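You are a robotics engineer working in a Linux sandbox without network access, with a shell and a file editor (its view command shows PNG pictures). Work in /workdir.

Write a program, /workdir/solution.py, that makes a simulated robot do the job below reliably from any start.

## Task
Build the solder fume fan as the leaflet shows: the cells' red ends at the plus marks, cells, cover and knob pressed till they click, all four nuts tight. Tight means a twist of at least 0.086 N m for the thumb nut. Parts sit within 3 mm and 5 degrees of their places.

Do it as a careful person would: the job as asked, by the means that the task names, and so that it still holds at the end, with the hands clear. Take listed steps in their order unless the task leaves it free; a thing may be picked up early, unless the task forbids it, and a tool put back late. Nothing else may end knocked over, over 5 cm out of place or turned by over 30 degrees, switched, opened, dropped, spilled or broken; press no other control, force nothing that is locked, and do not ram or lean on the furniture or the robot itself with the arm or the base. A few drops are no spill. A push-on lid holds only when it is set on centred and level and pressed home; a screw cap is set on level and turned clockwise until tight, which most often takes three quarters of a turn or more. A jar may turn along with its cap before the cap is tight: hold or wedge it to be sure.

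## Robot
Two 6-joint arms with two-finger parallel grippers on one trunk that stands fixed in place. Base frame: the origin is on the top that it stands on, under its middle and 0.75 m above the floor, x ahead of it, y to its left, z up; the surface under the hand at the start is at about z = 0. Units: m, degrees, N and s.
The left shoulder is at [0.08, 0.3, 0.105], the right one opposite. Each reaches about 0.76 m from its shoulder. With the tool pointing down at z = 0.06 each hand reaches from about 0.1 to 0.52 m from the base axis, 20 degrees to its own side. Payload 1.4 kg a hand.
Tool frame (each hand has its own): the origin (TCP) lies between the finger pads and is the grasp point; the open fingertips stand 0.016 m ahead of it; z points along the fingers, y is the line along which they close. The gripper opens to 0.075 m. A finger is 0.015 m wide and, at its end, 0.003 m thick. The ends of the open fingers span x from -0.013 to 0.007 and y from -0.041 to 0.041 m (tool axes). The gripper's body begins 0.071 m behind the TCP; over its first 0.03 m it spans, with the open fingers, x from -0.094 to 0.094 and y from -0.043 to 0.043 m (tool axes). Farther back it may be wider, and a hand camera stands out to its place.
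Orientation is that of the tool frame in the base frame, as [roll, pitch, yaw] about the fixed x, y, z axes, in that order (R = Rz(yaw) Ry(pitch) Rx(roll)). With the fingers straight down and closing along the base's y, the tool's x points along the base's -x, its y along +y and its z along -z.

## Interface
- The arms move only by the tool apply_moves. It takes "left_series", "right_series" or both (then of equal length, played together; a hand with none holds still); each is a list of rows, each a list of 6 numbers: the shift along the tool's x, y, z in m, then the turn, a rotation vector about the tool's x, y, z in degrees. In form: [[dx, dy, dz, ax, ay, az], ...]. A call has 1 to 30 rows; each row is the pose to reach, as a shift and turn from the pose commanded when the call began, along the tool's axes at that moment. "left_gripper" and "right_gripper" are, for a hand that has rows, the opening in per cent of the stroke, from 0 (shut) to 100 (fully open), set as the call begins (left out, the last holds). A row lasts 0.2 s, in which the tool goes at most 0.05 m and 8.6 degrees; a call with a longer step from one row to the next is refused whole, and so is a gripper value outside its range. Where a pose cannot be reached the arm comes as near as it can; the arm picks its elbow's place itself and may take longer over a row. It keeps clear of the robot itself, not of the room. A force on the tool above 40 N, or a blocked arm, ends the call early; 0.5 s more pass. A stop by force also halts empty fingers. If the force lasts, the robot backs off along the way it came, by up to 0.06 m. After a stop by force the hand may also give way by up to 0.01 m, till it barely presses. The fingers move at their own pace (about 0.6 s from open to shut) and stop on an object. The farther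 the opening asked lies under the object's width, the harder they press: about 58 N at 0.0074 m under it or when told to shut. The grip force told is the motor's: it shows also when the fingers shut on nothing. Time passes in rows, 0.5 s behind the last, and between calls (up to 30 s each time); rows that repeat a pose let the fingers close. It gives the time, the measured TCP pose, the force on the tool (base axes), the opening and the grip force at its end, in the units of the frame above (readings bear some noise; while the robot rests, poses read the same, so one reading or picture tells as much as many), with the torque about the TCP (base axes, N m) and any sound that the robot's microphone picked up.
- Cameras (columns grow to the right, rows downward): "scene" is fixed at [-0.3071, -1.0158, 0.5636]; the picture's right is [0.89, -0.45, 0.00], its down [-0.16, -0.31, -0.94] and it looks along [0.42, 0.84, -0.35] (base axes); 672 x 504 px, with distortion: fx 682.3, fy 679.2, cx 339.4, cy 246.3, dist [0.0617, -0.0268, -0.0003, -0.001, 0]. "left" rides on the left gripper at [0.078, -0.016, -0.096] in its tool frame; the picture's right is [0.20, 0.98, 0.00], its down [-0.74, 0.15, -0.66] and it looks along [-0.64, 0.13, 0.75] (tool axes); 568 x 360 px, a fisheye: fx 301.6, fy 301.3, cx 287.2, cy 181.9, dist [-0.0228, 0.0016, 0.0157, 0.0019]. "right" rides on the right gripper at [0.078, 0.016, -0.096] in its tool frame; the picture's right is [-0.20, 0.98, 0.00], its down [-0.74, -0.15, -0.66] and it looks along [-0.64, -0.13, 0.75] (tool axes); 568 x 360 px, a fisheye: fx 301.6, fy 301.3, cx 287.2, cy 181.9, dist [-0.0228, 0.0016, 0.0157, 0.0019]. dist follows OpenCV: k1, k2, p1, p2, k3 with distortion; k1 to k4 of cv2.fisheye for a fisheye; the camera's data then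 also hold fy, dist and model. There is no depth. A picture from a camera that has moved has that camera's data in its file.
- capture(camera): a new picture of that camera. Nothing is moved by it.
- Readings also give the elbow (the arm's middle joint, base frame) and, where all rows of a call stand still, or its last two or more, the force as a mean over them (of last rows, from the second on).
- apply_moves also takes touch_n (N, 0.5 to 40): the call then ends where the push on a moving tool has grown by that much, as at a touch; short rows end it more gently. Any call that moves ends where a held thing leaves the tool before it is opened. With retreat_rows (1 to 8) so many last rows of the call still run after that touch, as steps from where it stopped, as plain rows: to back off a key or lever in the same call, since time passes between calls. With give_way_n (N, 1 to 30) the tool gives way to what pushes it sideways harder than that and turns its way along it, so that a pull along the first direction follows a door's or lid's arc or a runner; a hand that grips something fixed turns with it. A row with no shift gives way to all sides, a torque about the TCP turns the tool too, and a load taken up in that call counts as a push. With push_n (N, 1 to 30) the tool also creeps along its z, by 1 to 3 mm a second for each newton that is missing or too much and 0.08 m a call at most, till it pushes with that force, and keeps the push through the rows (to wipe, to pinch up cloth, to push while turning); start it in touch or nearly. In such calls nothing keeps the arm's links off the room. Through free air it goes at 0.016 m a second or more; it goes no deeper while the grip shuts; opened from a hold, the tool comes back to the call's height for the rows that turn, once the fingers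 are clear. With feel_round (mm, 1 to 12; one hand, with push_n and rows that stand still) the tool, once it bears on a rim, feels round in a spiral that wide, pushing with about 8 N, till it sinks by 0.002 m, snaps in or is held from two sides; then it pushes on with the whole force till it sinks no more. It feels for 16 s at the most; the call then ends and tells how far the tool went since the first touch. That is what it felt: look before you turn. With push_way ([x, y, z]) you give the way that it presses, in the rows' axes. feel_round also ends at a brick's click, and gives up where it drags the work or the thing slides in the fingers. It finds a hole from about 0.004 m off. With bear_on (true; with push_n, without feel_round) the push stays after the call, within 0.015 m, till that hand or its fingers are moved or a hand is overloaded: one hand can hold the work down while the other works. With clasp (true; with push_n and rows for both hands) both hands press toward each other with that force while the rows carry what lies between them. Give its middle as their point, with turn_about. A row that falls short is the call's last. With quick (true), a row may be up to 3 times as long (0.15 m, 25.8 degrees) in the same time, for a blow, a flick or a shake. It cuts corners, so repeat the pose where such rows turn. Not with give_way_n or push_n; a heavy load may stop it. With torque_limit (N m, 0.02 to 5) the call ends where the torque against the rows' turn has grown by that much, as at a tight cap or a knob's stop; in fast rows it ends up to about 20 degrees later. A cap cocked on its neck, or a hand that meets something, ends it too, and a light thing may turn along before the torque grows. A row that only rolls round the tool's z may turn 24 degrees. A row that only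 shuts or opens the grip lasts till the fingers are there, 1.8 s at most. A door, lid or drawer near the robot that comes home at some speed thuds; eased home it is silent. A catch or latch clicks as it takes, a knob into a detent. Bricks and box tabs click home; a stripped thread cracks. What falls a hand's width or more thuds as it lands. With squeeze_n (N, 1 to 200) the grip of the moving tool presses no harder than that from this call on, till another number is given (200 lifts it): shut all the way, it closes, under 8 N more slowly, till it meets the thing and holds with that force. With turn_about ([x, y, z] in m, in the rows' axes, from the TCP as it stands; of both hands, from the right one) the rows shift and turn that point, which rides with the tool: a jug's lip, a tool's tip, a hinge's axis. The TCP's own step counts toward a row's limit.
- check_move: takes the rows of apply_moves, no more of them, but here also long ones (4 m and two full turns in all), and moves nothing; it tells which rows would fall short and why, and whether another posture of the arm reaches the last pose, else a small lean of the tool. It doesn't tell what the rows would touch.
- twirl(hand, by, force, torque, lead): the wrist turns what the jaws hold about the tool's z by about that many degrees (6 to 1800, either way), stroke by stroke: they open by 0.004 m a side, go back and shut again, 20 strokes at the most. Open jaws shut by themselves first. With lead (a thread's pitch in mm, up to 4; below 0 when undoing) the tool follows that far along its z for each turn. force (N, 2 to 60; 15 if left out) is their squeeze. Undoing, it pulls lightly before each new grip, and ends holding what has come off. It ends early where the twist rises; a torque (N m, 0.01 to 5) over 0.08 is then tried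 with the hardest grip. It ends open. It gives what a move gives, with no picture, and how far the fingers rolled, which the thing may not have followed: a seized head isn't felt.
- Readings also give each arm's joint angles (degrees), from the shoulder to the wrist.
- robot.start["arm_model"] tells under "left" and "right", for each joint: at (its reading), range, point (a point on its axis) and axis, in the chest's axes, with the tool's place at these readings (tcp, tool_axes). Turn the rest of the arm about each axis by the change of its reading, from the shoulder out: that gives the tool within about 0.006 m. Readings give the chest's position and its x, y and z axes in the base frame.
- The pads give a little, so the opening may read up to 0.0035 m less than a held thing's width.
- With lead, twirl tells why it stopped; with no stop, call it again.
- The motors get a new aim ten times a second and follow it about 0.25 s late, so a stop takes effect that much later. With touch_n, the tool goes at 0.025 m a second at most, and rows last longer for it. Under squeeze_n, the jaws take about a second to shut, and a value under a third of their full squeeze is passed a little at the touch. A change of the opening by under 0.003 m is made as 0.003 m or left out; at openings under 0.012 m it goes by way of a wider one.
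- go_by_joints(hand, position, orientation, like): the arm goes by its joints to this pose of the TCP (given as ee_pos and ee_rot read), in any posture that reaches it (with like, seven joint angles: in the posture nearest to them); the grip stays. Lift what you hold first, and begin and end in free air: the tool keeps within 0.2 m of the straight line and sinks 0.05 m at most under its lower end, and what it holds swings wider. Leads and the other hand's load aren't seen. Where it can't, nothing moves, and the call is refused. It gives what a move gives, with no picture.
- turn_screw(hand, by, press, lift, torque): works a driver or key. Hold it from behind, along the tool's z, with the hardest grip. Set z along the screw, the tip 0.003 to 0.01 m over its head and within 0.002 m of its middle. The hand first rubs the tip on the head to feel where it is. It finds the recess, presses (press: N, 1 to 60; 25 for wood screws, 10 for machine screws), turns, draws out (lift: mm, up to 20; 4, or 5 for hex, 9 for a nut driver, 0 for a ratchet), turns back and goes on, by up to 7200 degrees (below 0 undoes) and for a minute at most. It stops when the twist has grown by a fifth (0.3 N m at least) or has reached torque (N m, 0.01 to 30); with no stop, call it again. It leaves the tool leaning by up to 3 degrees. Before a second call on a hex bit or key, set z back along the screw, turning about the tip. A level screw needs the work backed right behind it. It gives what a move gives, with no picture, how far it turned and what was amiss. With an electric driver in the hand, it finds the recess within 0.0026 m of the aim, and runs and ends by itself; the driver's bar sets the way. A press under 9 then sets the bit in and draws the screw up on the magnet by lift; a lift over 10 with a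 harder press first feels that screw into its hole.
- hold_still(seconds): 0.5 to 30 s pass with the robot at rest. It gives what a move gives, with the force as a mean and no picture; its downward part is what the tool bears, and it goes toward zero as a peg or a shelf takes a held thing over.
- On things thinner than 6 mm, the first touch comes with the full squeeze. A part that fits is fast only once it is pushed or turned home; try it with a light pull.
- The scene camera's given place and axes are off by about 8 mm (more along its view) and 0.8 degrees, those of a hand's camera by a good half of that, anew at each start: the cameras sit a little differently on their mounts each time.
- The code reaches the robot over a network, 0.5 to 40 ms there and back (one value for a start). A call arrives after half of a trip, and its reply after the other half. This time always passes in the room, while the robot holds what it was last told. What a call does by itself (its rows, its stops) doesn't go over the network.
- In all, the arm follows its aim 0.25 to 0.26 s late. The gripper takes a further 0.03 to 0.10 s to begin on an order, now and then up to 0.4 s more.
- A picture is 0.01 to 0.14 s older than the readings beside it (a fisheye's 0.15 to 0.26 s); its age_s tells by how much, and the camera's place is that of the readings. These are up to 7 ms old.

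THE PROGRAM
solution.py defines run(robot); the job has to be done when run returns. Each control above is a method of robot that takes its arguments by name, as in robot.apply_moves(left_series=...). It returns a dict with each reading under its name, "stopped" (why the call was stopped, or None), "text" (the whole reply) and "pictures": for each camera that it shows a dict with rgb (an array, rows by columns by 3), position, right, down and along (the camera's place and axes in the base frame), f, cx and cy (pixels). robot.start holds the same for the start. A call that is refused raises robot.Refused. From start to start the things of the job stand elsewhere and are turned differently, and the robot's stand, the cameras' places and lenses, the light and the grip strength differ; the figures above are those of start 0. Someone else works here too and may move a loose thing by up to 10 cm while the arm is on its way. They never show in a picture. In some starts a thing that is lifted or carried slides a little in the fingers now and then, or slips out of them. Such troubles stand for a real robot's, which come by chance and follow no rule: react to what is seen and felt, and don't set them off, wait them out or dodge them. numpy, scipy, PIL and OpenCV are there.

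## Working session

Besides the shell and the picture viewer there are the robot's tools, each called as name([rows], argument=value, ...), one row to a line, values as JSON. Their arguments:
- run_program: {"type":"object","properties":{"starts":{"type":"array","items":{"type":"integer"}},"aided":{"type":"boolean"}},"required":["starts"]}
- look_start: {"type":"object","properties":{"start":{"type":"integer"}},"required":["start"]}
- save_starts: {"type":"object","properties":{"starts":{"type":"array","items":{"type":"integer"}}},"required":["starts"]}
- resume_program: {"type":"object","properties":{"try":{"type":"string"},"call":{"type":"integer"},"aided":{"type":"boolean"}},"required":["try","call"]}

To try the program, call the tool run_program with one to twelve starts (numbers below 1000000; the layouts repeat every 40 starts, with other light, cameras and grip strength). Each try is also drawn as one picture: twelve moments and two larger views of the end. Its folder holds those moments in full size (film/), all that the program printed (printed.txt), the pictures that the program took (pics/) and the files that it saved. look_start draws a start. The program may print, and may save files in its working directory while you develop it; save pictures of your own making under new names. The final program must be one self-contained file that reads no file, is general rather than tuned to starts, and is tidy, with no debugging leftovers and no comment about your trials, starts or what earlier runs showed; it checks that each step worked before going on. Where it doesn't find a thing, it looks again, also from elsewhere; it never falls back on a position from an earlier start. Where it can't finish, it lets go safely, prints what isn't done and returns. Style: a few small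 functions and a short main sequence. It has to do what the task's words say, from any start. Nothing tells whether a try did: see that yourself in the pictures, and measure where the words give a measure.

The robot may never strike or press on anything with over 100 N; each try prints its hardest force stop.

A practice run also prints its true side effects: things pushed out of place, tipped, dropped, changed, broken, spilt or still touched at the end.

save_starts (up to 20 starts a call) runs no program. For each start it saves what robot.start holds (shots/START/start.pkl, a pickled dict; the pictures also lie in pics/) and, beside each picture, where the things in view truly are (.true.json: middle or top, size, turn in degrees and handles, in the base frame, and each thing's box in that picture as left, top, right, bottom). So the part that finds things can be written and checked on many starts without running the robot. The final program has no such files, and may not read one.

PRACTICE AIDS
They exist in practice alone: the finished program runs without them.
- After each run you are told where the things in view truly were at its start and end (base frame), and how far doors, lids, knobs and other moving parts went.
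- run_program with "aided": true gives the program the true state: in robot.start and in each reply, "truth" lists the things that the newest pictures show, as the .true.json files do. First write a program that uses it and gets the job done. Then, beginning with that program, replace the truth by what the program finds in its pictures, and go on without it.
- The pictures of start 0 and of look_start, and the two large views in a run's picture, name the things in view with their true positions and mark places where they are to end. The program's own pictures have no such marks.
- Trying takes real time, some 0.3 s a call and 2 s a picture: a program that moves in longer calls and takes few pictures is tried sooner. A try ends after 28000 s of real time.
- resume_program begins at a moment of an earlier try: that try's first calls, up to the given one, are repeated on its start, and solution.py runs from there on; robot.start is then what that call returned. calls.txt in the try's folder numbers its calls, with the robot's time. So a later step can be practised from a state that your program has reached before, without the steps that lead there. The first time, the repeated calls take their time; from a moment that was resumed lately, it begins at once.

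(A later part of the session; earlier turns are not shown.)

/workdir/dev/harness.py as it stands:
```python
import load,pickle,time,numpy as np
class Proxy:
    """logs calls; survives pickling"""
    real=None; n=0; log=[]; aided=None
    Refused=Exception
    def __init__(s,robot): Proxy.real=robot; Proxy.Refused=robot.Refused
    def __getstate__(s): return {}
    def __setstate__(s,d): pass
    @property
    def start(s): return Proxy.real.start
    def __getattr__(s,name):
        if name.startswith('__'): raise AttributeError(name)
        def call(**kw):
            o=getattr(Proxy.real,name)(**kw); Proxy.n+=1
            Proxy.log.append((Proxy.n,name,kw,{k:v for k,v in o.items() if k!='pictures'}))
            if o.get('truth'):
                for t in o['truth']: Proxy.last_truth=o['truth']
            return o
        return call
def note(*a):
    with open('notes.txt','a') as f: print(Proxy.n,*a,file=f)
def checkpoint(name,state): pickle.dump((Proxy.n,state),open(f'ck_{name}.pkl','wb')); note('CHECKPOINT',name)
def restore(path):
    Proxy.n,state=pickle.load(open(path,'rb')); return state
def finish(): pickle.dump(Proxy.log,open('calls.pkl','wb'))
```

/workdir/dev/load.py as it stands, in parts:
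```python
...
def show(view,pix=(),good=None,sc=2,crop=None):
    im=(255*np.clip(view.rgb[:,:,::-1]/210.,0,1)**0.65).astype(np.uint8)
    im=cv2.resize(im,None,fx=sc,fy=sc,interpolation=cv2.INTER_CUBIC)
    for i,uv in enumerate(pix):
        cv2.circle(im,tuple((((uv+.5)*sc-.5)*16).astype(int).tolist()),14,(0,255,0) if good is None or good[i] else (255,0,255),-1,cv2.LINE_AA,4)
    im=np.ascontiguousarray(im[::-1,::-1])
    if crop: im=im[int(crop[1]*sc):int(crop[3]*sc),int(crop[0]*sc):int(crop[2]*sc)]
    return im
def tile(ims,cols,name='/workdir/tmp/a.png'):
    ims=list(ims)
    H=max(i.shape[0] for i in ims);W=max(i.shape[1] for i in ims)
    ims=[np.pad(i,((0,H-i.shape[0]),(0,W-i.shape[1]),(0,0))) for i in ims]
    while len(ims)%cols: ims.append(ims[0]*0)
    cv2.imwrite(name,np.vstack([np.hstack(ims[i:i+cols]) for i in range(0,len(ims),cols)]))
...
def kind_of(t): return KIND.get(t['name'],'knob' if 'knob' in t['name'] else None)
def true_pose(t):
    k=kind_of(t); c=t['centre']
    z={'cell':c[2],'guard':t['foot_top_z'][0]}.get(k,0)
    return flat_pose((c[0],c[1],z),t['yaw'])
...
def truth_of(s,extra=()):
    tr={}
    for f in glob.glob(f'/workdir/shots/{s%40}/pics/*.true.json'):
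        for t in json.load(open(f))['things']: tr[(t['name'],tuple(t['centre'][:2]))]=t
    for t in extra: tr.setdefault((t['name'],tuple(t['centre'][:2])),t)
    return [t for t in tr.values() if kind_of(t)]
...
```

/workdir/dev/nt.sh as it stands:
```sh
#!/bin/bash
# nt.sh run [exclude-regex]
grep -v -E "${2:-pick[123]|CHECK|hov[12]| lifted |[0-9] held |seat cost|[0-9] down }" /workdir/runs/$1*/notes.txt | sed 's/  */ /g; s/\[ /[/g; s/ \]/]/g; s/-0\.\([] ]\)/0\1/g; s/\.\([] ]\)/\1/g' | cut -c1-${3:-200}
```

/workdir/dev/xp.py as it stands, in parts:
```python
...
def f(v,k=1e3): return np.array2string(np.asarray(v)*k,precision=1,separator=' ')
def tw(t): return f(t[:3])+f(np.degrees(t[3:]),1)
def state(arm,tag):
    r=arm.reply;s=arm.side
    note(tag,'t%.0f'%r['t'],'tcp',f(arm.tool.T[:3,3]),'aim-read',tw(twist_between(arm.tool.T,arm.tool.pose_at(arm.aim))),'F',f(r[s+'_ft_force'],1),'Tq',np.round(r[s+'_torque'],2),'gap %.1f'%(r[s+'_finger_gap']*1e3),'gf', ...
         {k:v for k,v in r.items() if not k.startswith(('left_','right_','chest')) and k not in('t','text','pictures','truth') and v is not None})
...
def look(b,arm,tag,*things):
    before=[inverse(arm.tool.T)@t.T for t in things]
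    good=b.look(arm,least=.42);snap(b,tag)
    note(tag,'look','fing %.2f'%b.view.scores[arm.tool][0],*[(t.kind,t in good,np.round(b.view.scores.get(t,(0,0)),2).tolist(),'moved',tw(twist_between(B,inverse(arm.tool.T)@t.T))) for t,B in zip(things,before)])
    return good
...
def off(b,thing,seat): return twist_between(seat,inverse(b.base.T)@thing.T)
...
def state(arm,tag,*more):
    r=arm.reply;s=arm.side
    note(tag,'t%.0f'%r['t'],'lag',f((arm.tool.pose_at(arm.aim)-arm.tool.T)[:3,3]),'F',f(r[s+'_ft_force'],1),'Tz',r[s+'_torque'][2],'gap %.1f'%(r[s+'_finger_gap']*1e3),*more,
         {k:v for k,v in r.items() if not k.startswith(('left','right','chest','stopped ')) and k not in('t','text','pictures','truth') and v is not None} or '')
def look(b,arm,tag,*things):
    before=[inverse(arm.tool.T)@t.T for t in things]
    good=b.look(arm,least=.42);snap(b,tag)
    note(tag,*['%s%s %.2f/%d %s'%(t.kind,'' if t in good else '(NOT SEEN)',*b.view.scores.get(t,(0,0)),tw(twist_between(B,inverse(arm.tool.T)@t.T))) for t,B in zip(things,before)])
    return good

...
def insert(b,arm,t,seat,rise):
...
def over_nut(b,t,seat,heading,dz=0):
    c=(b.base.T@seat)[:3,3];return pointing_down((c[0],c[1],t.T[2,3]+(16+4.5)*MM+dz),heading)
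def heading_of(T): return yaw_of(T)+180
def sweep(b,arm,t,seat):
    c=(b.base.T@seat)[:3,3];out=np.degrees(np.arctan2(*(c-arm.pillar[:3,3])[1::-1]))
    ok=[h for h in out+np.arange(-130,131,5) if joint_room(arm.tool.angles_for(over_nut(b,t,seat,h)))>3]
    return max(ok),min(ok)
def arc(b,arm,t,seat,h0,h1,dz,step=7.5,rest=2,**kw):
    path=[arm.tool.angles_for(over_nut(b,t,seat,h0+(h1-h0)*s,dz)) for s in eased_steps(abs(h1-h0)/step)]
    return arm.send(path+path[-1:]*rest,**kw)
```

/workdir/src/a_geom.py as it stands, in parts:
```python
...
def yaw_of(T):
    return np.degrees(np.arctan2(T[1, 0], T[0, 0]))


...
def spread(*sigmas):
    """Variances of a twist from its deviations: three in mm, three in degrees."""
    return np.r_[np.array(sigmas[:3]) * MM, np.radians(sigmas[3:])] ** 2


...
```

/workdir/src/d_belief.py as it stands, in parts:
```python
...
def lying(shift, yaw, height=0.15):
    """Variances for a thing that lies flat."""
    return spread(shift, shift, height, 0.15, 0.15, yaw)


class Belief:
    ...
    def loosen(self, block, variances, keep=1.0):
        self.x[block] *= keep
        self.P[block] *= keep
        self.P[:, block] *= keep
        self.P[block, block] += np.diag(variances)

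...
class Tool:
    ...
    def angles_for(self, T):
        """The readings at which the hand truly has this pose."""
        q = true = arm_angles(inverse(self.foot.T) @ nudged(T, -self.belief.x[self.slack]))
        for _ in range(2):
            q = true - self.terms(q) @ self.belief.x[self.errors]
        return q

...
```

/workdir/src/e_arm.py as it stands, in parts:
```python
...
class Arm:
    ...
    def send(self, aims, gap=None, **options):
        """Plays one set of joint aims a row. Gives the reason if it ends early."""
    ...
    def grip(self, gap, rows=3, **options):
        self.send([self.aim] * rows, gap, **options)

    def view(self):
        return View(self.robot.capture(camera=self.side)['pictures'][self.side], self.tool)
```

View /workdir/start0/pics/000_scene.png

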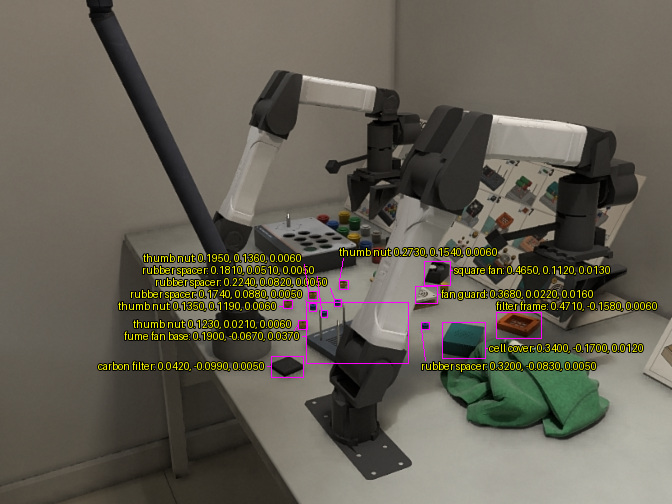

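```bash
cd /workdir && ls runs/021_start0 | head -50; dev/nt.sh 021 "CHECK" 220; tail -20 runs/021_start0/calls.txt | cut -c1-250; ls runs
```

```text
calls.pkl
calls.txt
ck_k0.pkl
ck_k1.pkl
ck_k10.pkl
ck_k11.pkl
ck_k2.pkl
ck_k3.pkl
ck_k4.pkl
ck_k5.pkl
ck_k6.pkl
ck_k7.pkl
ck_k8.pkl
ck_k9.pkl
film
film.png
notes.txt
pics
printed.txt
solution.py
373 188.27426923948383 -61.725730760516186 69.98963086549894
374 turned t558 lag [0.4 0.1 -2.2] F [1.3 0.1 2.8] Tz 0.04 gap 15.5 h -62 [-0.3 0.1 19.8] 58.1 
378 [0 0 3.9][0 0 0.1] [193.6 -71.6 0.4] -169.9 [-0.5 0.6 20.1]
381 turned t579 lag [0.5 -0.2 -1.1] F [1 0 2] Tz 0.06 gap 16.2 h -62 [-0.2 0.1 18.7] 14.7 
385 [-0.1 0.1 3.6][0 0 0] [193.7 -71.4 0.5] -169.9 [-0.2 1.8 20.9]
388 turned t601 lag [1.2 -0.7 -1.6] F [2.2 -0.8 1.4] Tz 0.03 gap 16.2 h -62 [-0.7 0.5 19.2] 15.7 
392 [-0.1 0.1 3.1][0 0 0] [193.6 -71.3 0.6] -169.9 [-0.5 1.9 21]
395 turned t622 lag [1.1 -0.4 -2.1] F [0.3 -0.9 1.7] Tz 0.01 gap 16.2 h -62 [-0.4 0.3 19.6] 16.4 
399 [-0.1 0.1 2.7][0 0 -0.1] [193.5 -71.3 0.6] -170.1 [-0.6 1.9 20.8]
402 turned t644 lag [0.8 -0.4 -1.4] F [0.5 -1.1 2.3] Tz 0.03 gap 16.2 h -61 [-0.5 0.6 18.9] 15.4 
406 [-0.1 0.2 2.3][0 -0.1 -0.1] [193.2 -71.2 0.6] -170.4 [-0.8 1.7 20.4]
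409 turned t666 lag [0.9 -0.2 -1.4] F [2 -0.4 2] Tz 0.11 gap 16.2 h -61 [-0.7 0.2 18.7] 15.8 
413 [-0.1 0.2 1.7][0 -0.1 -0.1] [193 -71 0.6] -170.4 [-0.9 2.2 21.1]
416 turned t688 lag [0.8 -0.6 -1.8] F [0.9 -0.6 1.7] Tz 0.03 gap 16.2 h -61 [-0.4 0.7 19.2] 15.9 
420 [-0.2 0.2 1.2][0 -0.1 -0.2] [193 -70.8 0.6] -170.6 [-0.5 1.6 21.2]
423 turned t711 lag [1.7 -0.7 -1.9] F [1.7 -0.4 1.1] Tz 0.13 gap 16.2 h -61 [-1.3 0.7 19.3] 16.1 
427 [-0.2 0.3 0.9][0 -0.1 -0.2] [192.7 -70.8 0.6] -170.7 [-0.4 2.2 21.4]
430 turned t732 lag [1.2 -1 -2] F [1.8 0.8 2.1] Tz 0.14 gap 16.2 h -61 [-1.2 1.2 19.4] 15.6 
434 [-0.2 0.3 0.5][-0.1 -0.1 -0.2] [192.4 -70.4 0.6] -170.9 [-0.4 0.7 21]
437 turned t758 lag [0.9 -0.3 -0.1] F [0.4 -0.3 1.2] Tz 0.1 gap 16.2 h -61 [-0.4 0.4 17.3] 16.9 
441 [-0.2 0.3 0.5][-0.1 -0.1 -0.2] [192.2 -70.2 0.5] -171.1 [0.2 1.3 19.8]
444 turned t782 lag [0.4 0.3 0.7] F [0.1 0.2 1.8] Tz 0.13 gap 16.2 h -61 [-0.3 -0.2 16.6] 16.6 
448 [-0.2 0.3 0.5][-0.1 -0.1 -0.3] [192.1 -70.1 0.5] -171.1 [-0.4 1 20.1]
451 turned t806 lag [0.6 0.2 0.7] F [0.7 0.9 2.1] Tz 0.1 gap 16.2 h -61 [-0.6 0.2 16.7] 17.0 
455 [-0.3 0.3 0.5][-0.1 -0.1 -0.3] [191.9 -70 0.4] -171.1 [-0.6 1.6 19.8]
437 757.5 s apply_moves
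438 758.5 s apply_moves
439 765.0 s apply_moves
440 767.2 s apply_moves
441 767.2 s capture
442 768.8 s apply_moves
443 779.3 s apply_moves
444 782.1 s apply_moves
445 783.5 s apply_moves
446 790.1 s apply_moves
447 792.2 s apply_moves
448 792.3 s capture
449 793.9 s apply_moves
450 803.6 s apply_moves
451 806.4 s apply_moves
452 807.3 s apply_moves
453 813.9 s apply_moves
454 816.0 s apply_moves
455 816.1 s capture
456 817.7 s apply_moves
002_start1
004_start4
005_start4
006_start12
006_start14
006_start3
007_start0
008_start0
009_start0
010_start1
010_start10
010_start2
010_start5
010_start6
010_start7
010_start8
010_start9
011_start0
012_start0
013_start0
014_start0
015_start0
016_start0
017_start0
018_start0
019_start0
020_start0
021_start0
```

```bash
cd /workdir && cat > solution.py <<'EOF'
import sys; sys.path.insert(0,'/workdir/dev')
from xp import *
def run(robot):
    r=Proxy(robot);b,arm,t,seat,h=restore('/workdir/runs/021_start0/ck_k11.pkl')
    try:
        arm.grip(0,rows=4);state(arm,'shut',arm.reply['right_grasp_force'])
        arc(b,arm,t,seat,h,h-.1,-.002,rest=3)
        for k in range(30):
            e=arc(b,arm,t,seat,h,h-5,-.002,rest=2);h-=5
            state(arm,'turned','h %.1f'%h,'got %.1f'%((heading_of(arm.tool.T)-h+180)%360-180),arm.reply['right_grasp_force'],arm.reply['right_torque'])
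            if k%5==4:
                b.belief.loosen(t.block,spread(0,0,.7,0,0,0));b.belief.loosen(b.base.block,lying(4,6));b.look(arm,least=.4);note(tw(off(b,t,seat)),f(b.base.T[:3,3]),'%.1f'%yaw_of(b.base.T),f(arm.tool.T[:3,3]-t.T[:3,3]))
        arm.grip(.026)
    finally: finish()
EOF
```

```text
(no output)
```

resume_program(try="021_start0", call=455)

```text
start 0: the program ran to its end; ended at 870 s after 39 calls; force stops 0; side effects: none; picture: runs/022_start0/film.png
truly, at the start (base frame, m): fume fan base middle [0.19, -0.067, 0.037], turned -170.0 degrees; rubber spacer middle [0.224, 0.082, 0.005], turned 175.0 degrees; rubber spacer middle [0.174, 0.088, 0.005], turned 149.0 degrees; rubber spacer middle [0.181, 0.051, 0.005], turned 111.0 degrees; rubber spacer middle [0.32, -0.083, 0.005], turned 92.0 degrees; square fan middle [0.465, 0.112, 0.013], turned -55.0 degrees; filter frame middle [0.471, -0.158, 0.006], turned -156.0 degrees; carbon filter middle [0.042, -0.099, 0.005], turned -76.0 degrees; fan guard middle [0.368, 0.022, 0.016], turned -92.0 degrees; round cell middle [0.352, 0.121, 0.014], turned -92.0 degrees; round cell middle [0.39, 0.12, 0.014], turned 88.0 degrees; thumb nut middle [0.135, 0.119, 0.006], turned 124.0 degrees; thumb nut middle [0.123, 0.021, 0.006], turned -149.0 degrees; thumb nut middle [0.195, 0.136, 0.006], turned -33.0 degrees; thumb nut middle [0.273, 0.154, 0.006], turned 137.0 degrees; cell cover middle [0.34, -0.17, 0.012], turned -139.0 degrees
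truly, at the end (base frame, m): fume fan base middle [0.188, -0.066, 0.037], turned -172.0 degrees; rubber spacer middle [0.119, -0.058, 0.021], turned 162.0 degrees; rubber spacer middle [0.126, -0.107, 0.02], turned 120.0 degrees; square fan middle [0.148, -0.079, 0.037], turned -83.0 degrees; filter frame middle [0.148, -0.079, 0.056], turned -82.0 degrees; carbon filter middle [0.147, -0.078, 0.057], turned -83.0 degrees; fan guard middle [0.147, -0.079, 0.064], turned -172.0 degrees; thumb nut middle [0.126, -0.107, 0.073], turned 70.0 degrees; thumb nut middle [0.123, 0.021, 0.006], turned -149.0 degrees; thumb nut middle [0.195, 0.136, 0.006], turned -33.0 degrees; thumb nut middle [0.273, 0.154, 0.006], turned 137.0 degrees; cell cover middle [0.229, -0.068, 0.028], turned -172.0 degrees; arcade stick case middle [0.277, 0.365, 0.042], turned -90.0 degrees; yellow arcade button middle [0.409, 0.361, 0.016], turned 95.0 degrees; green arcade button middle [0.409, 0.419, 0.016], turned 21.0 degrees; blue arcade button middle [0.409, 0.303, 0.016], turned -90.0 degrees
```

```bash
cd /workdir && dev/nt.sh 022 "CHECK" 220; cat runs/022_start0/printed.txt | head
```

```text
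456 shut t818 lag [0.8 -0.3 0.7] F [-0.3 1 0.8] Tz -0.03 gap 15.8 58.6 
458 turned t820 lag [0.3 0 -1.3] F [0.1 0.1 1.6] Tz 0.19 gap 15.8 h 183.3 got 1.5 58.1 [-0.29, 0.01, 0.19] 
459 turned t822 lag [0.1 0 -1.3] F [0.7 -0.9 0.7] Tz 0.15 gap 15.8 h 178.3 got 1.4 58.1 [-0.2, -0.02, 0.15] 
460 turned t824 lag [0 -0.2 -1.1] F [-0.9 -2.6 2.2] Tz 0.19 gap 15.8 h 173.3 got 1.3 58.4 [-0.05, 0.07, 0.19] 
461 turned t825 lag [0.1 -0.2 -1] F [-0.2 -0.8 1.7] Tz 0.25 gap 15.8 h 168.3 got 1.7 57.7 [-0.1, -0.02, 0.25] 
462 turned t827 lag [0.4 -0.4 -1] F [0.6 1.4 3.3] Tz 0.35 gap 15.8 h 163.3 got 2.0 58.3 [-0.3, 0.19, 0.35] 
463 [-0.3 0.3 0.4][-0.1 -0.2 -0.3] [191.3 -69.7 0.2] -171.7 [-0.5 -0.1 19.7]
464 turned t829 lag [-0.2 0.5 -1] F [-0.9 -1.6 2.1] Tz 0.27 gap 15.8 h 158.3 got 1.9 57.9 [0.02, 0.05, 0.27] 
465 turned t830 lag [0.2 0.3 -1.2] F [-0.4 -1.7 1.4] Tz 0.24 gap 15.8 h 153.3 got 2.2 57.9 [-0.1, 0.17, 0.24] 
466 turned t832 lag [0.4 0.1 -1.1] F [-0.5 -1.4 1.6] Tz 0.29 gap 15.8 h 148.3 got 2.2 58.0 [0.1, -0.02, 0.29] 
467 turned t833 lag [0.3 0.2 -1] F [-0.8 -2.1 0.6] Tz 0.23 gap 15.8 h 143.3 got 2.1 57.4 [-0.12, 0.08, 0.23] 
468 turned t835 lag [-0.3 0.6 -1] F [-0.8 -1.7 1] Tz 0.2 gap 15.8 h 138.3 got 1.6 58.2 [-0.02, -0.03, 0.2] 
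469 [-0.2 0.3 0.7][-0.1 -0.2 -0.3] [191.2 -69.5 0.2] -171.6 [-0.2 -0.4 19.4]
470 turned t837 lag [0 0.7 -0.8] F [-2.4 -1.5 1] Tz 0.13 gap 15.8 h 133.3 got 1.4 58.2 [0.06, 0.02, 0.13] 
471 turned t838 lag [0.2 0.5 -0.8] F [-0.8 -0.6 1.5] Tz 0.16 gap 15.5 h 128.3 got 1.0 57.8 [0.1, -0.09, 0.16] 
472 turned t840 lag [0.3 0.4 -0.8] F [0 -0.4 0.4] Tz 0.23 gap 15.5 h 123.3 got 2.2 58.1 [-0.1, 0.16, 0.23] 
473 turned t842 lag [0.4 0.2 -0.7] F [-0.4 -1.3 1.4] Tz 0.27 gap 15.8 h 118.3 got 2.6 58.1 [-0.02, 0.21, 0.27] 
474 turned t843 lag [0.4 0.2 -0.5] F [-0.9 -1.8 -0.4] Tz 0.33 gap 15.8 h 113.3 got 2.4 58.3 [0.04, -0.02, 0.33] 
475 [-0.1 0.3 0.5][-0.1 -0.2 -0.3] [191.1 -69.7 0.2] -171.8 [-0.5 0.3 19.1]
476 turned t845 lag [0.4 -0.1 -0.5] F [-0.5 -1.5 0.1] Tz 0.28 gap 15.8 h 108.3 got 2.3 57.3 [-0.07, 0.13, 0.28] 
477 turned t847 lag [0.4 -0.2 -0.5] F [-0.7 -0.3 -0.4] Tz 0.22 gap 15.8 h 103.3 got 1.5 58.6 [-0.04, 0.05, 0.22] 
478 turned t848 lag [0.3 0.1 -0.3] F [-0.1 0.1 1] Tz 0.14 gap 15.8 h 98.3 got 1.1 57.5 [-0.04, 0.02, 0.14] 
479 turned t850 lag [0.3 0.1 -0.3] F [-0.4 -0.8 1.1] Tz 0.09 gap 15.8 h 93.3 got 1.0 57.6 [0.0, 0.07, 0.09] 
480 turned t851 lag [0.3 0 -0.3] F [-1.6 -0.7 0] Tz 0.23 gap 15.5 h 88.3 got 1.9 58.0 [0.06, -0.1, 0.23] 
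481 [-0.1 0.3 0.3][-0.1 -0.2 -0.3] [191.2 -69.6 0.2] -171.9 [-0.6 0.1 19]
482 turned t854 lag [0.3 0.1 -0.4] F [-0.4 0.5 0.9] Tz 0.29 gap 15.8 h 83.3 got 2.3 57.8 [-0.08, -0.1, 0.29] 
483 turned t855 lag [0.2 0 -0.5] F [-0.8 1.4 1.3] Tz 0.28 gap 15.8 h 78.3 got 2.7 57.4 [-0.02, 0.09, 0.28] 
484 turned t857 lag [0.3 0.1 -0.3] F [-0.7 -1.2 0.6] Tz 0.22 gap 15.8 h 73.3 got 2.1 58.3 [0.02, 0.14, 0.22] 
485 turned t858 lag [0.4 0.1 -0.4] F [0 1.5 0.4] Tz 0.21 gap 15.8 h 68.3 got 1.6 57.9 [-0.04, 0.05, 0.21] 
486 turned t860 lag [0.3 -0.2 -0.4] F [0.3 1.2 1.1] Tz 0.15 gap 15.8 h 63.3 got 0.9 57.7 [0.08, 0.13, 0.15] 
487 [-0.1 0.3 0.2][-0.1 -0.2 -0.3] [191.3 -69.7 0.3] -172.0 [-0.3 0.6 18.9]
488 turned t862 lag [-0.2 -0.5 -0.3] F [-0.6 2.1 1.5] Tz 0.14 gap 15.5 h 58.3 got 1.2 58.4 [0.08, 0.02, 0.14] 
489 turned t863 lag [-0.2 -0.4 -0.3] F [-0.4 0.4 2.2] Tz 0.27 gap 15.5 h 53.3 got 2.2 58.2 [0.15, 0.04, 0.27] 
490 turned t865 lag [-0.5 -0.7 -0.2] F [0.5 -0.3 1.5] Tz 0.27 gap 15.8 h 48.3 got 2.6 57.4 [0.25, 0.04, 0.27] 
491 turned t866 lag [-0.5 -1.6 -0.2] F [-0.9 -0.2 1.3] Tz 0.26 gap 15.8 h 43.3 got 2.6 58.0 [0.12, -0.04, 0.26] 
492 turned t868 lag [-0.5 -1.6 -0.2] F [-0.5 0.6 0.3] Tz 0.23 gap 15.8 h 38.3 got 2.1 57.8 [0.09, 0.01, 0.23] 
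493 [-0.1 0.3 0.2][-0.1 -0.1 -0.3] [191.5 -69.4 0.3] -172.7 [0.5 0.8 18.5]
```

```bash
cd /workdir && cat > solution.py <<'EOF'
import sys; sys.path.insert(0,'/workdir/dev')
from xp import *
def nutyaw():
    return [(t['centre'],t['yaw']) for t in Proxy.last_truth if t['name']=='thumb nut' and t['centre'][2]>.05]
def run(robot):
    r=Proxy(robot);b,arm,t,seat,h=restore('/workdir/runs/021_start0/ck_k5.pkl')
    try:
        hi,lo=sweep(b,arm,t,seat);fired=0
        for k in range(7):
            arm.grip(0,rows=4)
            e=arc(b,arm,t,seat,h,lo,-.002,rest=3,torque_limit=0.13);h=(heading_of(arm.tool.T)-lo+20)%360+lo-20
            state(arm,'turned','h %.0f'%h,f(arm.tool.T[:3,3]-t.T[:3,3]),arm.reply['right_grasp_force'])
            if e:
                fired+=1;note(arm.reply['text'][:300].replace('\n',' | '))
                arm.view();note(nutyaw())
                if fired>=2:
                    for j in range(8):
                        arc(b,arm,t,seat,h,h-4,-.002,rest=2);h-=4;arm.view();state(arm,'step',nutyaw())
            arm.send([arm.tool.angles_for(over_nut(b,t,seat,h))]*2,gap=.026)
            arc(b,arm,t,seat,h,hi,0);h=hi
            b.belief.loosen(t.block,spread(0,0,.7,0,0,0));b.belief.loosen(b.base.block,lying(1,1));b.look(arm,least=.4);note(tw(off(b,t,seat)),f(b.base.T[:3,3]),'%.1f'%yaw_of(b.base.T),nutyaw())
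            if fired>=2: break
    finally: finish()
EOF
```

```text
(no output)
```

resume_program(try="021_start0", call=413, aided=true)

```text
start 0: the program ran to its end; ended at 777 s after 49 calls; force stops 0; side effects: none; picture: runs/023_start0/film.png
truly, at the start (base frame, m): fume fan base middle [0.19, -0.067, 0.037], turned -170.0 degrees; rubber spacer middle [0.224, 0.082, 0.005], turned 175.0 degrees; rubber spacer middle [0.174, 0.088, 0.005], turned 149.0 degrees; rubber spacer middle [0.181, 0.051, 0.005], turned 111.0 degrees; rubber spacer middle [0.32, -0.083, 0.005], turned 92.0 degrees; square fan middle [0.465, 0.112, 0.013], turned -55.0 degrees; filter frame middle [0.471, -0.158, 0.006], turned -156.0 degrees; carbon filter middle [0.042, -0.099, 0.005], turned -76.0 degrees; fan guard middle [0.368, 0.022, 0.016], turned -92.0 degrees; round cell middle [0.352, 0.121, 0.014], turned -92.0 degrees; round cell middle [0.39, 0.12, 0.014], turned 88.0 degrees; thumb nut middle [0.135, 0.119, 0.006], turned 124.0 degrees; thumb nut middle [0.123, 0.021, 0.006], turned -149.0 degrees; thumb nut middle [0.195, 0.136, 0.006], turned -33.0 degrees; thumb nut middle [0.273, 0.154, 0.006], turned 137.0 degrees; cell cover middle [0.34, -0.17, 0.012], turned -139.0 degrees
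truly, at the end (base frame, m): fume fan base middle [0.188, -0.067, 0.037], turned -171.0 degrees; rubber spacer middle [0.177, -0.102, 0.021], turned -149.0 degrees; rubber spacer middle [0.119, -0.06, 0.021], turned 163.0 degrees; rubber spacer middle [0.169, -0.053, 0.021], turned 39.0 degrees; square fan middle [0.148, -0.081, 0.037], turned -81.0 degrees; filter frame middle [0.148, -0.081, 0.056], turned -81.0 degrees; carbon filter middle [0.148, -0.081, 0.057], turned -82.0 degrees; fan guard middle [0.148, -0.081, 0.064], turned -171.0 degrees; thumb nut middle [0.127, -0.11, 0.073], turned 86.0 degrees; thumb nut middle [0.123, 0.021, 0.006], turned -149.0 degrees; thumb nut middle [0.195, 0.136, 0.006], turned -33.0 degrees; thumb nut middle [0.273, 0.154, 0.006], turned 137.0 degrees; cell cover middle [0.229, -0.069, 0.028], turned -171.0 degrees; speed knob middle [0.179, -0.034, 0.026], turned 67.0 degrees; arcade stick case middle [0.277, 0.365, 0.042], turned -90.0 degrees; yellow arcade button middle [0.409, 0.361, 0.016], turned 95.0 degrees
```

```bash
cd /workdir; dev/nt.sh 023 "CHECK" 420; cat runs/023_start0/printed.txt | head
```

```text
416 turned t690 lag [0.9 -0.1 -2] F [1.3 -1.2 2.4] Tz -0.01 gap 15.8 h -61 [-0.5 0.1 20.3] 58.3 
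420 [-0.2 0.2 1.3][0 -0.1 -0.2] [192.8 -70.7 0.6] -170.5 [([0.128, -0.111, 0.074], 10.0)]
423 turned t713 lag [0.9 -0.9 -1.6] F [2 -0.2 2.3] Tz 0.03 gap 15.8 h -61 [-1.1 0.9 20.1] 57.8 
427 [-0.2 0.3 0.8][0 -0.1 -0.2] [192.8 -70.6 0.6] -170.6 [([0.128, -0.11, 0.074], 123.0)]
430 turned t735 lag [1 0.6 -2.1] F [0.4 0.2 1.9] Tz 0.03 gap 15.8 h -61 [-0.6 -0.4 20.7] 57.5 
434 [-0.2 0.3 0.4][-0.1 -0.1 -0.2] [192.6 -70.7 0.6] -170.6 [([0.128, -0.11, 0.073], -130.0)]
436 turned t754 lag [0 0 0] F [-1 -0.6 -0.8] Tz 0.0 gap 15.5 h 74 [-1.1 0.4 20.8] 58.5 {'stopped': 'stopped in row 18 (right hand): the torque grew by the amount asked; the commanded pose is now the measured one'}
436 t: 754.3 | left_ee_pos: [0.2649, 0.3724, 0.1598] | left_ee_rot: [178.3, -0.2, -167.2] | left_ft_force: [0.6, -0.6, 0.2] | left_torque: [-0.01, 0.01, 0.01] | left_finger_gap: 0.0738 | left_grasp_force: 0.0 | left_joint angles: [-17.2, -2.0, 0.0, 98.7, 83.3, 91.7, -4.4] | left_elbow: [0.07, 0.3031, 0.3691] | right_ee_p
437 [([0.128, -0.11, 0.073], 119.0)]
440 [-0.2 0.3 0.4][-0.1 -0.1 -0.2] [192.5 -70.6 0.5] -170.6 [([0.128, -0.11, 0.073], 119.0)]
442 turned t763 lag [0 0 0] F [-0.2 1.5 0.3] Tz -0.07 gap 15.8 h 186 [-0.2 0.1 20.3] 57.9 {'stopped': 'stopped in row 3 (right hand): the torque grew by the amount asked; the commanded pose is now the measured one'}
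442 t: 762.7 | left_ee_pos: [0.2649, 0.3724, 0.1599] | left_ee_rot: [178.3, -0.2, -167.2] | left_ft_force: [0.6, -0.6, -0.3] | left_torque: [0.01, -0.03, 0.05] | left_finger_gap: 0.0738 | left_grasp_force: 0.0 | left_joint angles: [-17.2, -2.0, 0.0, 98.7, 83.3, 91.7, -4.4] | left_elbow: [0.07, 0.3031, 0.3691] | right_ee_
443 [([0.127, -0.11, 0.073], 114.0)]
445 step t764 lag [0 0.3 -1.6] F [1 -1.3 1.3] Tz 0.18 gap 15.8 [([0.127, -0.11, 0.073], 112.0)] 
447 step t766 lag [-0.3 0.3 -1.6] F [-1 -0.5 1.6] Tz 0.19 gap 15.8 [([0.127, -0.11, 0.073], 108.0)] 
449 step t767 lag [-0.2 0.4 -1.5] F [-0.6 -0.4 1.9] Tz 0.13 gap 15.8 [([0.127, -0.11, 0.073], 105.0)] 
451 step t768 lag [-0.2 0.4 -1.5] F [0.1 -0.4 2.1] Tz 0.19 gap 15.8 [([0.127, -0.11, 0.073], 101.0)] 
453 step t770 lag [-0.3 0.6 -1.5] F [-1 -0.8 1] Tz 0.21 gap 15.8 [([0.127, -0.11, 0.073], 97.0)] 
455 step t771 lag [-0.2 0.6 -1.5] F [-1.8 -1 2.1] Tz 0.25 gap 15.8 [([0.127, -0.11, 0.073], 94.0)] 
457 step t772 lag [-0.1 0.6 -1.5] F [-0.4 -0.6 1.1] Tz 0.22 gap 15.8 [([0.127, -0.11, 0.073], 90.0)] 
459 step t774 lag [0 0.6 -1.5] F [-1.3 -1.8 0.9] Tz 0.27 gap 15.8 [([0.127, -0.11, 0.073], 86.0)] 
462 [-0.2 0.3 0.4][-0.1 -0.1 -0.3] [192.3 -70.6 0.4] -170.9 [([0.127, -0.11, 0.073], 86.0)]
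```

```bash
cd /workdir/runs && for d in 010_* 006_* 01[1-9]_* 02*; do n=$(wc -l < $d/calls.txt); last=$(tail -1 $d/calls.txt | cut -d' ' -f2); caps=$(grep -c capture $d/calls.txt); echo $d calls $n t $last caps $caps first $(ls -l --time-style=+%T -tr $d $d/pics | grep -v total | awk 'NF>5{print $6}' | sort | sed -n '1p;$p' | tr '\n' ' '); done
```

```text
010_start1 calls 34 t 50.2 caps 16 first 00:00:00 11:33:57
010_start10 calls 34 t 50.4 caps 16 first 00:00:00 11:34:22
010_start2 calls 34 t 51.1 caps 16 first 00:00:00 11:34:23
010_start5 calls 34 t 50.9 caps 16 first 00:00:00 11:34:45
010_start6 calls 34 t 50.9 caps 16 first 00:00:00 11:34:47
010_start7 calls 34 t 50.3 caps 16 first 00:00:00 11:35:09
010_start8 calls 34 t 51.1 caps 16 first 00:00:00 11:35:12
010_start9 calls 34 t 51.0 caps 16 first 00:00:00 11:35:34
006_start12 calls 180 t 180.4 caps 87 first 00:00:00 09:22:21
006_start14 calls 180 t 178.6 caps 87 first 00:00:00 09:22:21
006_start3 calls 180 t 180.2 caps 87 first 00:00:00 09:22:26
011_start0 calls 60 t 108.0 caps 25 first 00:00:00 10:37:01
012_start0 calls 206 t 331.1 caps 67 first 00:00:00 10:49:17
013_start0 calls 126 t 189.9 caps 38 first 00:00:00 10:55:43
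014_start0 calls 226 t 337.7 caps 79 first 00:00:00 11:05:54
015_start0 calls 352 t 506.6 caps 114 first 00:00:00 11:17:03
016_start0 calls 246 t 370.0 caps 84 first 00:00:00 11:22:37
017_start0 calls 329 t 483.2 caps 110 first 00:00:00 11:30:14
018_start0 calls 44 t 73.0 caps 19 first 00:00:00 11:32:44
019_start0 calls 373 t 550.7 caps 126 first 00:00:00 11:44:22
020_start0 calls 381 t 648.8 caps 130 first 00:00:00 11:51:13
021_start0 calls 456 t 817.7 caps 138 first 00:00:00 12:08:39
022_start0 calls 494 t 869.7 caps 144 first 00:00:00 12:30:27
023_start0 calls 462 t 777.2 caps 147 first 00:00:00 12:50:20
```

```bash
cd /workdir/runs && ls -l --time-style=full-iso -tr 021_start0 | awk '{print $7,$9}' | cut -c1-8,19-; ls -l --time-style=full-iso -tr 017_start0 | awk '{print $7,$9}' | cut -c1-8,19- | head -40; ps aux | head -20
```

```text
 
00:00:00 film.png
00:00:00 calls.txt
11:52:27 solution.py
11:52:27 printed.txt
11:53:39 ck_k0.pkl
11:54:56 ck_k1.pkl
11:56:16 ck_k2.pkl
11:57:29 ck_k3.pkl
11:59:07 ck_k4.pkl
12:00:38 ck_k5.pkl
12:01:59 ck_k6.pkl
12:03:44 ck_k7.pkl
12:04:52 ck_k8.pkl
12:05:49 ck_k9.pkl
12:06:46 ck_k10.pkl
12:07:34 pics
12:07:34 notes.txt
12:07:34 ck_k11.pkl
12:07:38 calls.pkl
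12:08:39 film
 
00:00:00 film.png
00:00:00 calls.txt
11:23:41 solution.py
11:25:00 s_223_pick1.jpg
11:25:03 s_225_pick2.jpg
11:25:08 s_228_pick3.jpg
11:25:14 s_231_held.jpg
11:25:14 ck_h7.pkl
11:25:22 s_234_hov1.jpg
11:25:29 s_236_hov2.jpg
11:25:52 s_242_in.jpg
11:26:01 s_245_placed.jpg
11:26:01 ck_d7.pkl
11:26:11 s_249_pick1.jpg
11:26:16 s_251_pick2.jpg
11:26:21 s_255_pick3.jpg
11:26:27 s_258_held.jpg
11:26:27 ck_h8.pkl
11:26:37 s_261_hov1.jpg
11:26:43 s_263_hov2.jpg
11:27:03 s_269_in.jpg
11:27:09 s_272_placed.jpg
11:27:09 ck_d8.pkl
11:27:20 s_276_pick1.jpg
11:27:23 s_278_pick2.jpg
11:27:27 s_281_pick3.jpg
11:27:34 s_284_held.jpg
11:27:34 ck_h9.pkl
11:27:45 s_287_hov1.jpg
11:27:51 s_289_hov2.jpg
11:28:09 s_294_in.jpg
11:28:18 s_297_placed.jpg
11:28:18 ck_d9.pkl
11:28:27 s_300_pick1.jpg
11:28:30 s_302_pick2.jpg
11:28:45 s_306_pick3.jpg
11:28:58 s_309_held.jpg
11:28:58 ck_h10.pkl
11:29:06 s_312_hov1.jpg
USER       PID %CPU %MEM    VSZ   RSS TTY      STAT START   TIME COMMAND
root         1  0.2  0.3  65476 13356 ?        S<Ll 08:52   0:29 /process_api --firecracker-init --addr 0.0.0.0:2024 --max-ws-buffer-size 32768 --block-local-connections --log-vsock-port 5002 --control-vsock-port 5001 --listen-vsock-port 2024 --tcp-readiness-only --auth-required
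root         2  0.0  0.0      0     0 ?        S    08:52   0:00 [kthreadd]
root         3  0.0  0.0      0     0 ?        S    08:52   0:00 [pool_workqueue_release]
root         4  0.0  0.0      0     0 ?        I<   08:52   0:00 [kworker/R-rcu_gp]
root         5  0.0  0.0      0     0 ?        I<   08:52   0:00 [kworker/R-sync_wq]
root         6  0.0  0.0      0     0 ?        I<   08:52   0:00 [kworker/R-kvfree_rcu_reclaim]
root         7  0.0  0.0      0     0 ?        I<   08:52   0:00 [kworker/R-slub_flushwq]
root         8  0.0  0.0      0     0 ?        I<   08:52   0:00 [kworker/R-netns]
root        10  0.0  0.0      0     0 ?        I<   08:52   0:00 [kworker/0:0H-kblockd]
root        13  0.0  0.0      0     0 ?        I<   08:52   0:00 [kworker/R-mm_percpu_wq]
root        14  0.0  0.0      0     0 ?        S    08:52   0:00 [ksoftirqd/0]
root        15  0.0  0.0      0     0 ?        I    08:52   0:00 [rcu_preempt]
root        16  0.0  0.0      0     0 ?        S    08:52   0:00 [rcu_exp_par_gp_kthread_worker/0]
root        17  0.0  0.0      0     0 ?        S    08:52   0:00 [rcu_exp_gp_kthread_worker]
root        18  0.0  0.0      0     0 ?        S    08:52   0:00 [migration/0]
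root        19  0.0  0.0      0     0 ?        I<   08:52   0:00 [kworker/R-vmap_drain]
root        20  0.0  0.0      0     0 ?        I<   08:52   0:00 [kworker/R-vmap_drain_helpers]
root        21  0.0  0.0      0     0 ?        S    08:52   0:00 [cpuhp/0]
root        22  0.0  0.0      0     0 ?        S    08:52   0:00 [cpuhp/1]
```

```bash
cd /workdir/runs && for d in 010_* 006_*; do echo $d $(ls -l --time-style=+%T -tr $d | awk 'NF>5 && $6!="00:00:00"{print $6":"$7}' | tr '\n' ' ' | cut -c1-250); done; ls -l --time-style=+%T -tr 021_start0/pics | tail -8; python3 - <<'EOF'
import pickle
L=pickle.load(open('/workdir/runs/021_start0/calls.pkl','rb'))
for l in L[7:16]: print(l[0],l[1],len(l[2].get('right_series',[])),l[3]['t'])
EOF
```

```text
010_start1 10:08:50:solution.py 10:08:50:printed.txt 10:10:05:pics 10:10:10:survey.pkl 10:10:10:calls.pkl 10:10:19:film 11:33:57:stock.pkl
010_start10 10:08:49:solution.py 10:08:50:printed.txt 10:10:05:pics 10:10:09:survey.pkl 10:10:09:calls.pkl 10:10:19:film 11:34:22:stock.pkl
010_start2 10:08:49:solution.py 10:08:50:printed.txt 10:10:06:pics 10:10:10:survey.pkl 10:10:10:calls.pkl 10:10:19:film 11:34:23:stock.pkl
010_start5 10:09:19:solution.py 10:09:19:printed.txt 10:10:36:pics 10:10:41:survey.pkl 10:10:41:calls.pkl 10:10:50:film 11:34:45:stock.pkl
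010_start6 10:09:15:solution.py 10:09:15:printed.txt 10:10:29:pics 10:10:34:survey.pkl 10:10:34:calls.pkl 10:10:44:film 11:34:47:stock.pkl
010_start7 10:09:16:solution.py 10:09:17:printed.txt 10:10:28:pics 10:10:33:survey.pkl 10:10:33:calls.pkl 10:10:43:film 11:35:09:stock.pkl
010_start8 10:08:50:solution.py 10:08:51:printed.txt 10:10:04:pics 10:10:09:survey.pkl 10:10:09:calls.pkl 10:10:18:film 11:35:12:stock.pkl
010_start9 10:09:16:solution.py 10:09:17:printed.txt 10:10:30:pics 10:10:36:survey.pkl 10:10:36:calls.pkl 10:10:46:film 11:35:34:stock.pkl
006_start12 09:17:11:solution.py 09:22:08:printed.txt 09:22:09:pics 09:22:09:log.pkl 09:22:21:film
006_start14 09:17:12:solution.py 09:22:09:printed.txt 09:22:10:pics 09:22:10:log.pkl 09:22:21:film
006_start3 09:17:15:solution.py 09:22:13:printed.txt 09:22:15:pics 09:22:15:log.pkl 09:22:26:film
-rw-r--r-- 1 agent agent 272969 00:00:00 447_right.png
-rw-r--r-- 1 agent agent    277 00:00:00 447_right.json
-rw-r--r-- 1 agent agent 275936 00:00:00 440_right.png
-rw-r--r-- 1 agent agent    279 00:00:00 440_right.json
-rw-r--r-- 1 agent agent 274596 00:00:00 432_right.png
-rw-r--r-- 1 agent agent    277 00:00:00 432_right.json
-rw-r--r-- 1 agent agent 283367 00:00:00 427_right.png
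-rw-r--r-- 1 agent agent    274 00:00:00 427_right.json
381 apply_moves 9 579.4
382 apply_moves 2 580.4
383 apply_moves 30 586.9
384 apply_moves 8 589.1Traceback (most recent call last):
  File "<stdin>", line 3, in <module>
KeyError: 't'
```

```bash
cd /workdir && cat dev/t_plan.py dev/t_stock.py; python3 - <<'EOF'
import sys; sys.path.insert(0,'/workdir/dev')
from load import *
for s in range(40):
    tr=truth_of(s)
    near=sorted([(round(np.hypot(*t['centre'][:2]),3),kind_of(t),t['centre'][:2]) for t in tr])[:2]
    base=[t for t in tr if kind_of(t)=='base']
    rods=act(true_pose(base[0]),np.c_[STACK+HOLES,np.zeros(4)]*MM) if base else np.zeros((1,3))
    print(s,len(tr),near,'rod',np.round(rods[np.hypot(*rods.T[:2]).argmin()][:2],3))
EOF
```

```text
from load import *
SE=[('cell',(*(HOLDER+BAYS[0]),27),.02),('cell',(*(HOLDER+BAYS[1]),27),.02),('cover',(*HOLDER,16),.025),('knob',(*SHAFT,18),.015)]+[('spacer',(*(STACK+h),16),.063) for h in HOLES]+[('fan',(*STACK,25),.054),('frame',(*STACK,50),.03),('filter',(*STACK,52),.018),('guard',(*STACK,62),.017)]+[('nut',(*(STACK+h),67),.012) for h in HOLES]
def one(s):
    b=Bench(FakeRobot)
    for t in truth_of(s):
        th=[x for x in b.things if x.kind==kind_of(t) and not x.known]
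        if th: th[0].put(None,true_pose(t),np.zeros(6))
    out=[];t0=time.time()
    rods=act(b.base.T,np.c_[STACK+HOLES,np.zeros(4)]*MM);r=np.min([np.hypot(*(rods-a.pillar[:3,3])[:,:2].T) for a in b.arms],0)
    for kind,at,rise in SE:
        c=[x for x in b.things if x.kind==kind and x.known and not x.parent]
        if not c: out.append('   -   ');continue
        th=c[0];seat=pose(np.array(at)*MM)
        cost,arm,G=Planner(b,th).carry(kind,th.T,b.base.T@seat,rise)
        out.append('%s%d %4.1f'%(arm.side[0],round((180-tilt_of(G))/10),min(cost,99)))
        th.put(b.base,seat,np.zeros(6))
    return '%2d %.2f '%(s,r.max())+'|'.join(out)+' %.0fs'%(time.time()-t0)
import multiprocessing as mp
print('        '+'|'.join('%-7s'%k[0] for k in SE))
with mp.Pool(2) as p:
    for r in p.imap(one,range(40)): print(r)
from load import *
paths=[p for p in sorted(glob.glob('/workdir/runs/*/survey.pkl')) if not sys.argv[1:] or any(a in p for a in sys.argv[1:])]
def one(path):
    b=Bench(FakeRobot);arms={a.side:a for a in b.arms};views,tr=load_survey(path,arms);t0=time.time()
    try: b.take_stock(views)
    except Setback as e: return f'{path} {e}'
    pr=[];un=[];off=b.base.T-[true_pose(x) for x in tr if kind_of(x)=='base'][0]
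    for t in b.things:
        ts=[true_pose(x) for x in tr if kind_of(x)==t.kind]
        if not t.known: un.append('MISSING '+t.kind);continue
        d=[np.linalg.norm((t.T-x-off)[:2,3]) for x in ts]
        if d and min(d)<.03: pr.append((t,ts[np.argmin(d)]))
        elif t.kind!='knob': un.append(f'?{t.kind}{t.T[:2,3]}')
    P=np.array([t.T[:2,3] for t,_ in pr]);Q=np.array([x[:2,3] for _,x in pr]);p=(P-P.mean(0))@[1,1j];q=(Q-Q.mean(0))@[1,1j];r=np.vdot(p,q);r/=abs(r);e=abs(p*r-q)*1e3
    sy=lambda t:SYMMETRY[t.kind] or 1e-9
    ye=[abs((yaw_of(t.T)+np.degrees(np.angle(r))-yaw_of(x)+sy(t)/2)%sy(t)-sy(t)/2) for t,x in pr];ze=[abs(t.T[2,3]-x[2,3])*1e3 for t,x in pr]
    pickle.dump((b,views),open(path.replace('survey','stock'),'wb'))
    return '%s %.0fs shift %s rot %.1f err med %.1f max %.1f(%s) yaw %.1f(%s) z %.1f(%s) fing %.2f %s'%(path[14:-11],time.time()-t0,(P-Q).mean(0)*1e3,np.degrees(np.angle(r)),np.median(e),e.max(),pr[e.argmax()][0].kind,max(ye),pr[np.argmax(ye)][0].kind,max(ze),pr[np.argmax(ze)][0].kind,min(np.median([v.scores[v.tool][0] for v in views if v.side==s]) for s in arms),un)
import multiprocessing as mp
cv2.setNumThreads(1)
with mp.Pool(2) as p:
    for r in p.imap(one,paths): print(r)
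0 16 [(np.float64(0.108), 'filter', [0.042, -0.099]), (np.float64(0.125), 'nut', [0.123, 0.021])] rod [ 0.12 -0.06]
1 16 [(np.float64(0.097), 'spacer', [0.097, 0.002]), (np.float64(0.108), 'spacer', [0.097, -0.047])] rod [0.27 0.  ]
2 16 [(np.float64(0.175), 'filter', [0.061, -0.164]), (np.float64(0.176), 'spacer', [0.165, 0.061])] rod [ 0.25 -0.03]
3 16 [(np.float64(0.104), 'nut', [0.094, 0.044]), (np.float64(0.152), 'spacer', [0.15, 0.024])] rod [ 0.23 -0.02]
4 16 [(np.float64(0.129), 'nut', [0.126, 0.028]), (np.float64(0.152), 'spacer', [0.151, -0.013])] rod [ 0.23 -0.02]
5 16 [(np.float64(0.072), 'spacer', [0.072, -0.003]), (np.float64(0.145), 'nut', [0.135, 0.052])] rod [ 0.24 -0.04]
6 16 [(np.float64(0.097), 'spacer', [0.057, -0.079]), (np.float64(0.123), 'nut', [0.061, 0.107])] rod [ 0.25 -0.01]
7 16 [(np.float64(0.118), 'nut', [0.061, 0.101]), (np.float64(0.173), 'spacer', [0.101, -0.141])] rod [ 0.15 -0.04]
8 16 [(np.float64(0.09), 'spacer', [0.086, 0.026]), (np.float64(0.177), 'nut', [0.176, -0.017])] rod [ 0.18 -0.09]
9 16 [(np.float64(0.113), 'filter', [0.074, 0.085]), (np.float64(0.164), 'spacer', [0.158, -0.044])] rod [ 0.24 -0.06]
10 16 [(np.float64(0.143), 'spacer', [0.101, 0.101]), (np.float64(0.164), 'filter', [0.003, 0.164])] rod [0.19 0.01]
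11 16 [(np.float64(0.117), 'nut', [0.115, 0.019]), (np.float64(0.117), 'spacer', [0.104, -0.054])] rod [0.2  0.01]
12 16 [(np.float64(0.13), 'spacer', [0.125, 0.036]), (np.float64(0.144), 'spacer', [0.124, -0.074])] rod [0.23 0.01]
13 16 [(np.float64(0.12), 'nut', [0.117, -0.026]), (np.float64(0.153), 'spacer', [0.13, 0.08])] rod [ 0.21 -0.05]
14 16 [(np.float64(0.103), 'filter', [0.072, -0.074]), (np.float64(0.154), 'nut', [0.139, 0.066])] rod [0.21 0.  ]
15 16 [(np.float64(0.148), 'spacer', [0.148, 0.005]), (np.float64(0.152), 'nut', [0.141, 0.058])] rod [ 0.24 -0.1 ]
16 16 [(np.float64(0.146), 'spacer', [0.146, -0.002]), (np.float64(0.167), 'filter', [0.143, -0.087])] rod [ 0.24 -0.04]
17 16 [(np.float64(0.173), 'nut', [0.078, 0.154]), (np.float64(0.181), 'spacer', [0.178, 0.031])] rod [ 0.24 -0.  ]
18 16 [(np.float64(0.113), 'spacer', [0.06, -0.096]), (np.float64(0.171), 'base', [0.167, 0.036])] rod [0.1  0.01]
19 16 [(np.float64(0.122), 'nut', [0.116, 0.039]), (np.float64(0.126), 'filter', [0.114, -0.054])] rod [ 0.23 -0.04]
20 16 [(np.float64(0.129), 'filter', [0.11, 0.067]), (np.float64(0.204), 'base', [0.181, -0.095])] rod [ 0.11 -0.07]
21 16 [(np.float64(0.107), 'nut', [0.105, 0.021]), (np.float64(0.144), 'spacer', [0.143, -0.014])] rod [ 0.25 -0.03]
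22 16 [(np.float64(0.113), 'nut', [0.109, 0.028]), (np.float64(0.13), 'spacer', [0.123, -0.042])] rod [ 0.23 -0.02]
23 16 [(np.float64(0.09), 'spacer', [0.084, 0.033]), (np.float64(0.147), 'filter', [0.139, 0.047])] rod [ 0.23 -0.02]
24 16 [(np.float64(0.135), 'base', [0.134, -0.019]), (np.float64(0.191), 'spacer', [0.148, 0.121])] rod [0.1 0. ]
25 16 [(np.float64(0.096), 'spacer', [0.065, -0.07]), (np.float64(0.18), 'spacer', [0.177, -0.031])] rod [ 0.24 -0.02]
26 16 [(np.float64(0.159), 'nut', [0.132, 0.088]), (np.float64(0.198), 'base', [0.195, -0.032])] rod [0.2  0.01]
27 16 [(np.float64(0.107), 'spacer', [0.089, 0.06]), (np.float64(0.15), 'spacer', [0.126, 0.081])] rod [ 0.19 -0.  ]
28 16 [(np.float64(0.146), 'nut', [0.096, 0.11]), (np.float64(0.147), 'spacer', [0.145, 0.023])] rod [ 0.2  -0.05]
29 14 [(np.float64(0.157), 'base', [0.156, -0.018]), (np.float64(0.159), 'spacer', [0.145, 0.065])] rod [0.17 0.02]
30 16 [(np.float64(0.144), 'filter', [0.065, -0.128]), (np.float64(0.152), 'nut', [0.123, 0.089])] rod [0.2  0.02]
31 16 [(np.float64(0.096), 'nut', [0.096, 0.003]), (np.float64(0.134), 'spacer', [0.058, -0.121])] rod [ 0.24 -0.04]
32 15 [(np.float64(0.159), 'nut', [0.086, 0.134]), (np.float64(0.168), 'base', [0.144, -0.086])] rod [ 0.12 -0.06]
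33 16 [(np.float64(0.153), 'spacer', [0.12, 0.095]), (np.float64(0.221), 'nut', [0.172, 0.138])] rod [0.22 0.03]
34 14 [(np.float64(0.169), 'filter', [0.163, 0.044]), (np.float64(0.182), 'spacer', [0.16, -0.087])] rod [ 0.24 -0.03]
35 16 [(np.float64(0.122), 'spacer', [0.095, -0.076]), (np.float64(0.185), 'base', [0.174, 0.063])] rod [0.19 0.04]
36 15 [(np.float64(0.147), 'nut', [0.147, 0.005]), (np.float64(0.148), 'spacer', [0.089, -0.118])] rod [ 0.23 -0.04]
37 16 [(np.float64(0.113), 'spacer', [0.072, 0.087]), (np.float64(0.141), 'nut', [0.065, 0.125])] rod [0.23 0.02]
38 16 [(np.float64(0.084), 'spacer', [0.07, -0.046]), (np.float64(0.103), 'nut', [0.078, 0.068])] rod [ 0.19 -0.01]
39 16 [(np.float64(0.116), 'nut', [-0.032, 0.112]), (np.float64(0.16), 'spacer', [0.151, -0.054])] rod [ 0.19 -0.01]
```

```bash
cd /workdir && cat > dev/t_trunk.py <<'EOF'
from load import *
ims=[]
for p in sorted(glob.glob('/workdir/runs/010*/stock.pkl'))[:3]:
    b,views=pickle.load(open(p,'rb'))
    for k in (4,5,13,14):
        v=views[k];ims.append(show(v,sc=.7))
tile(ims,4)
EOF
cd dev && python3 t_trunk.py
```

```text
(no output)
```

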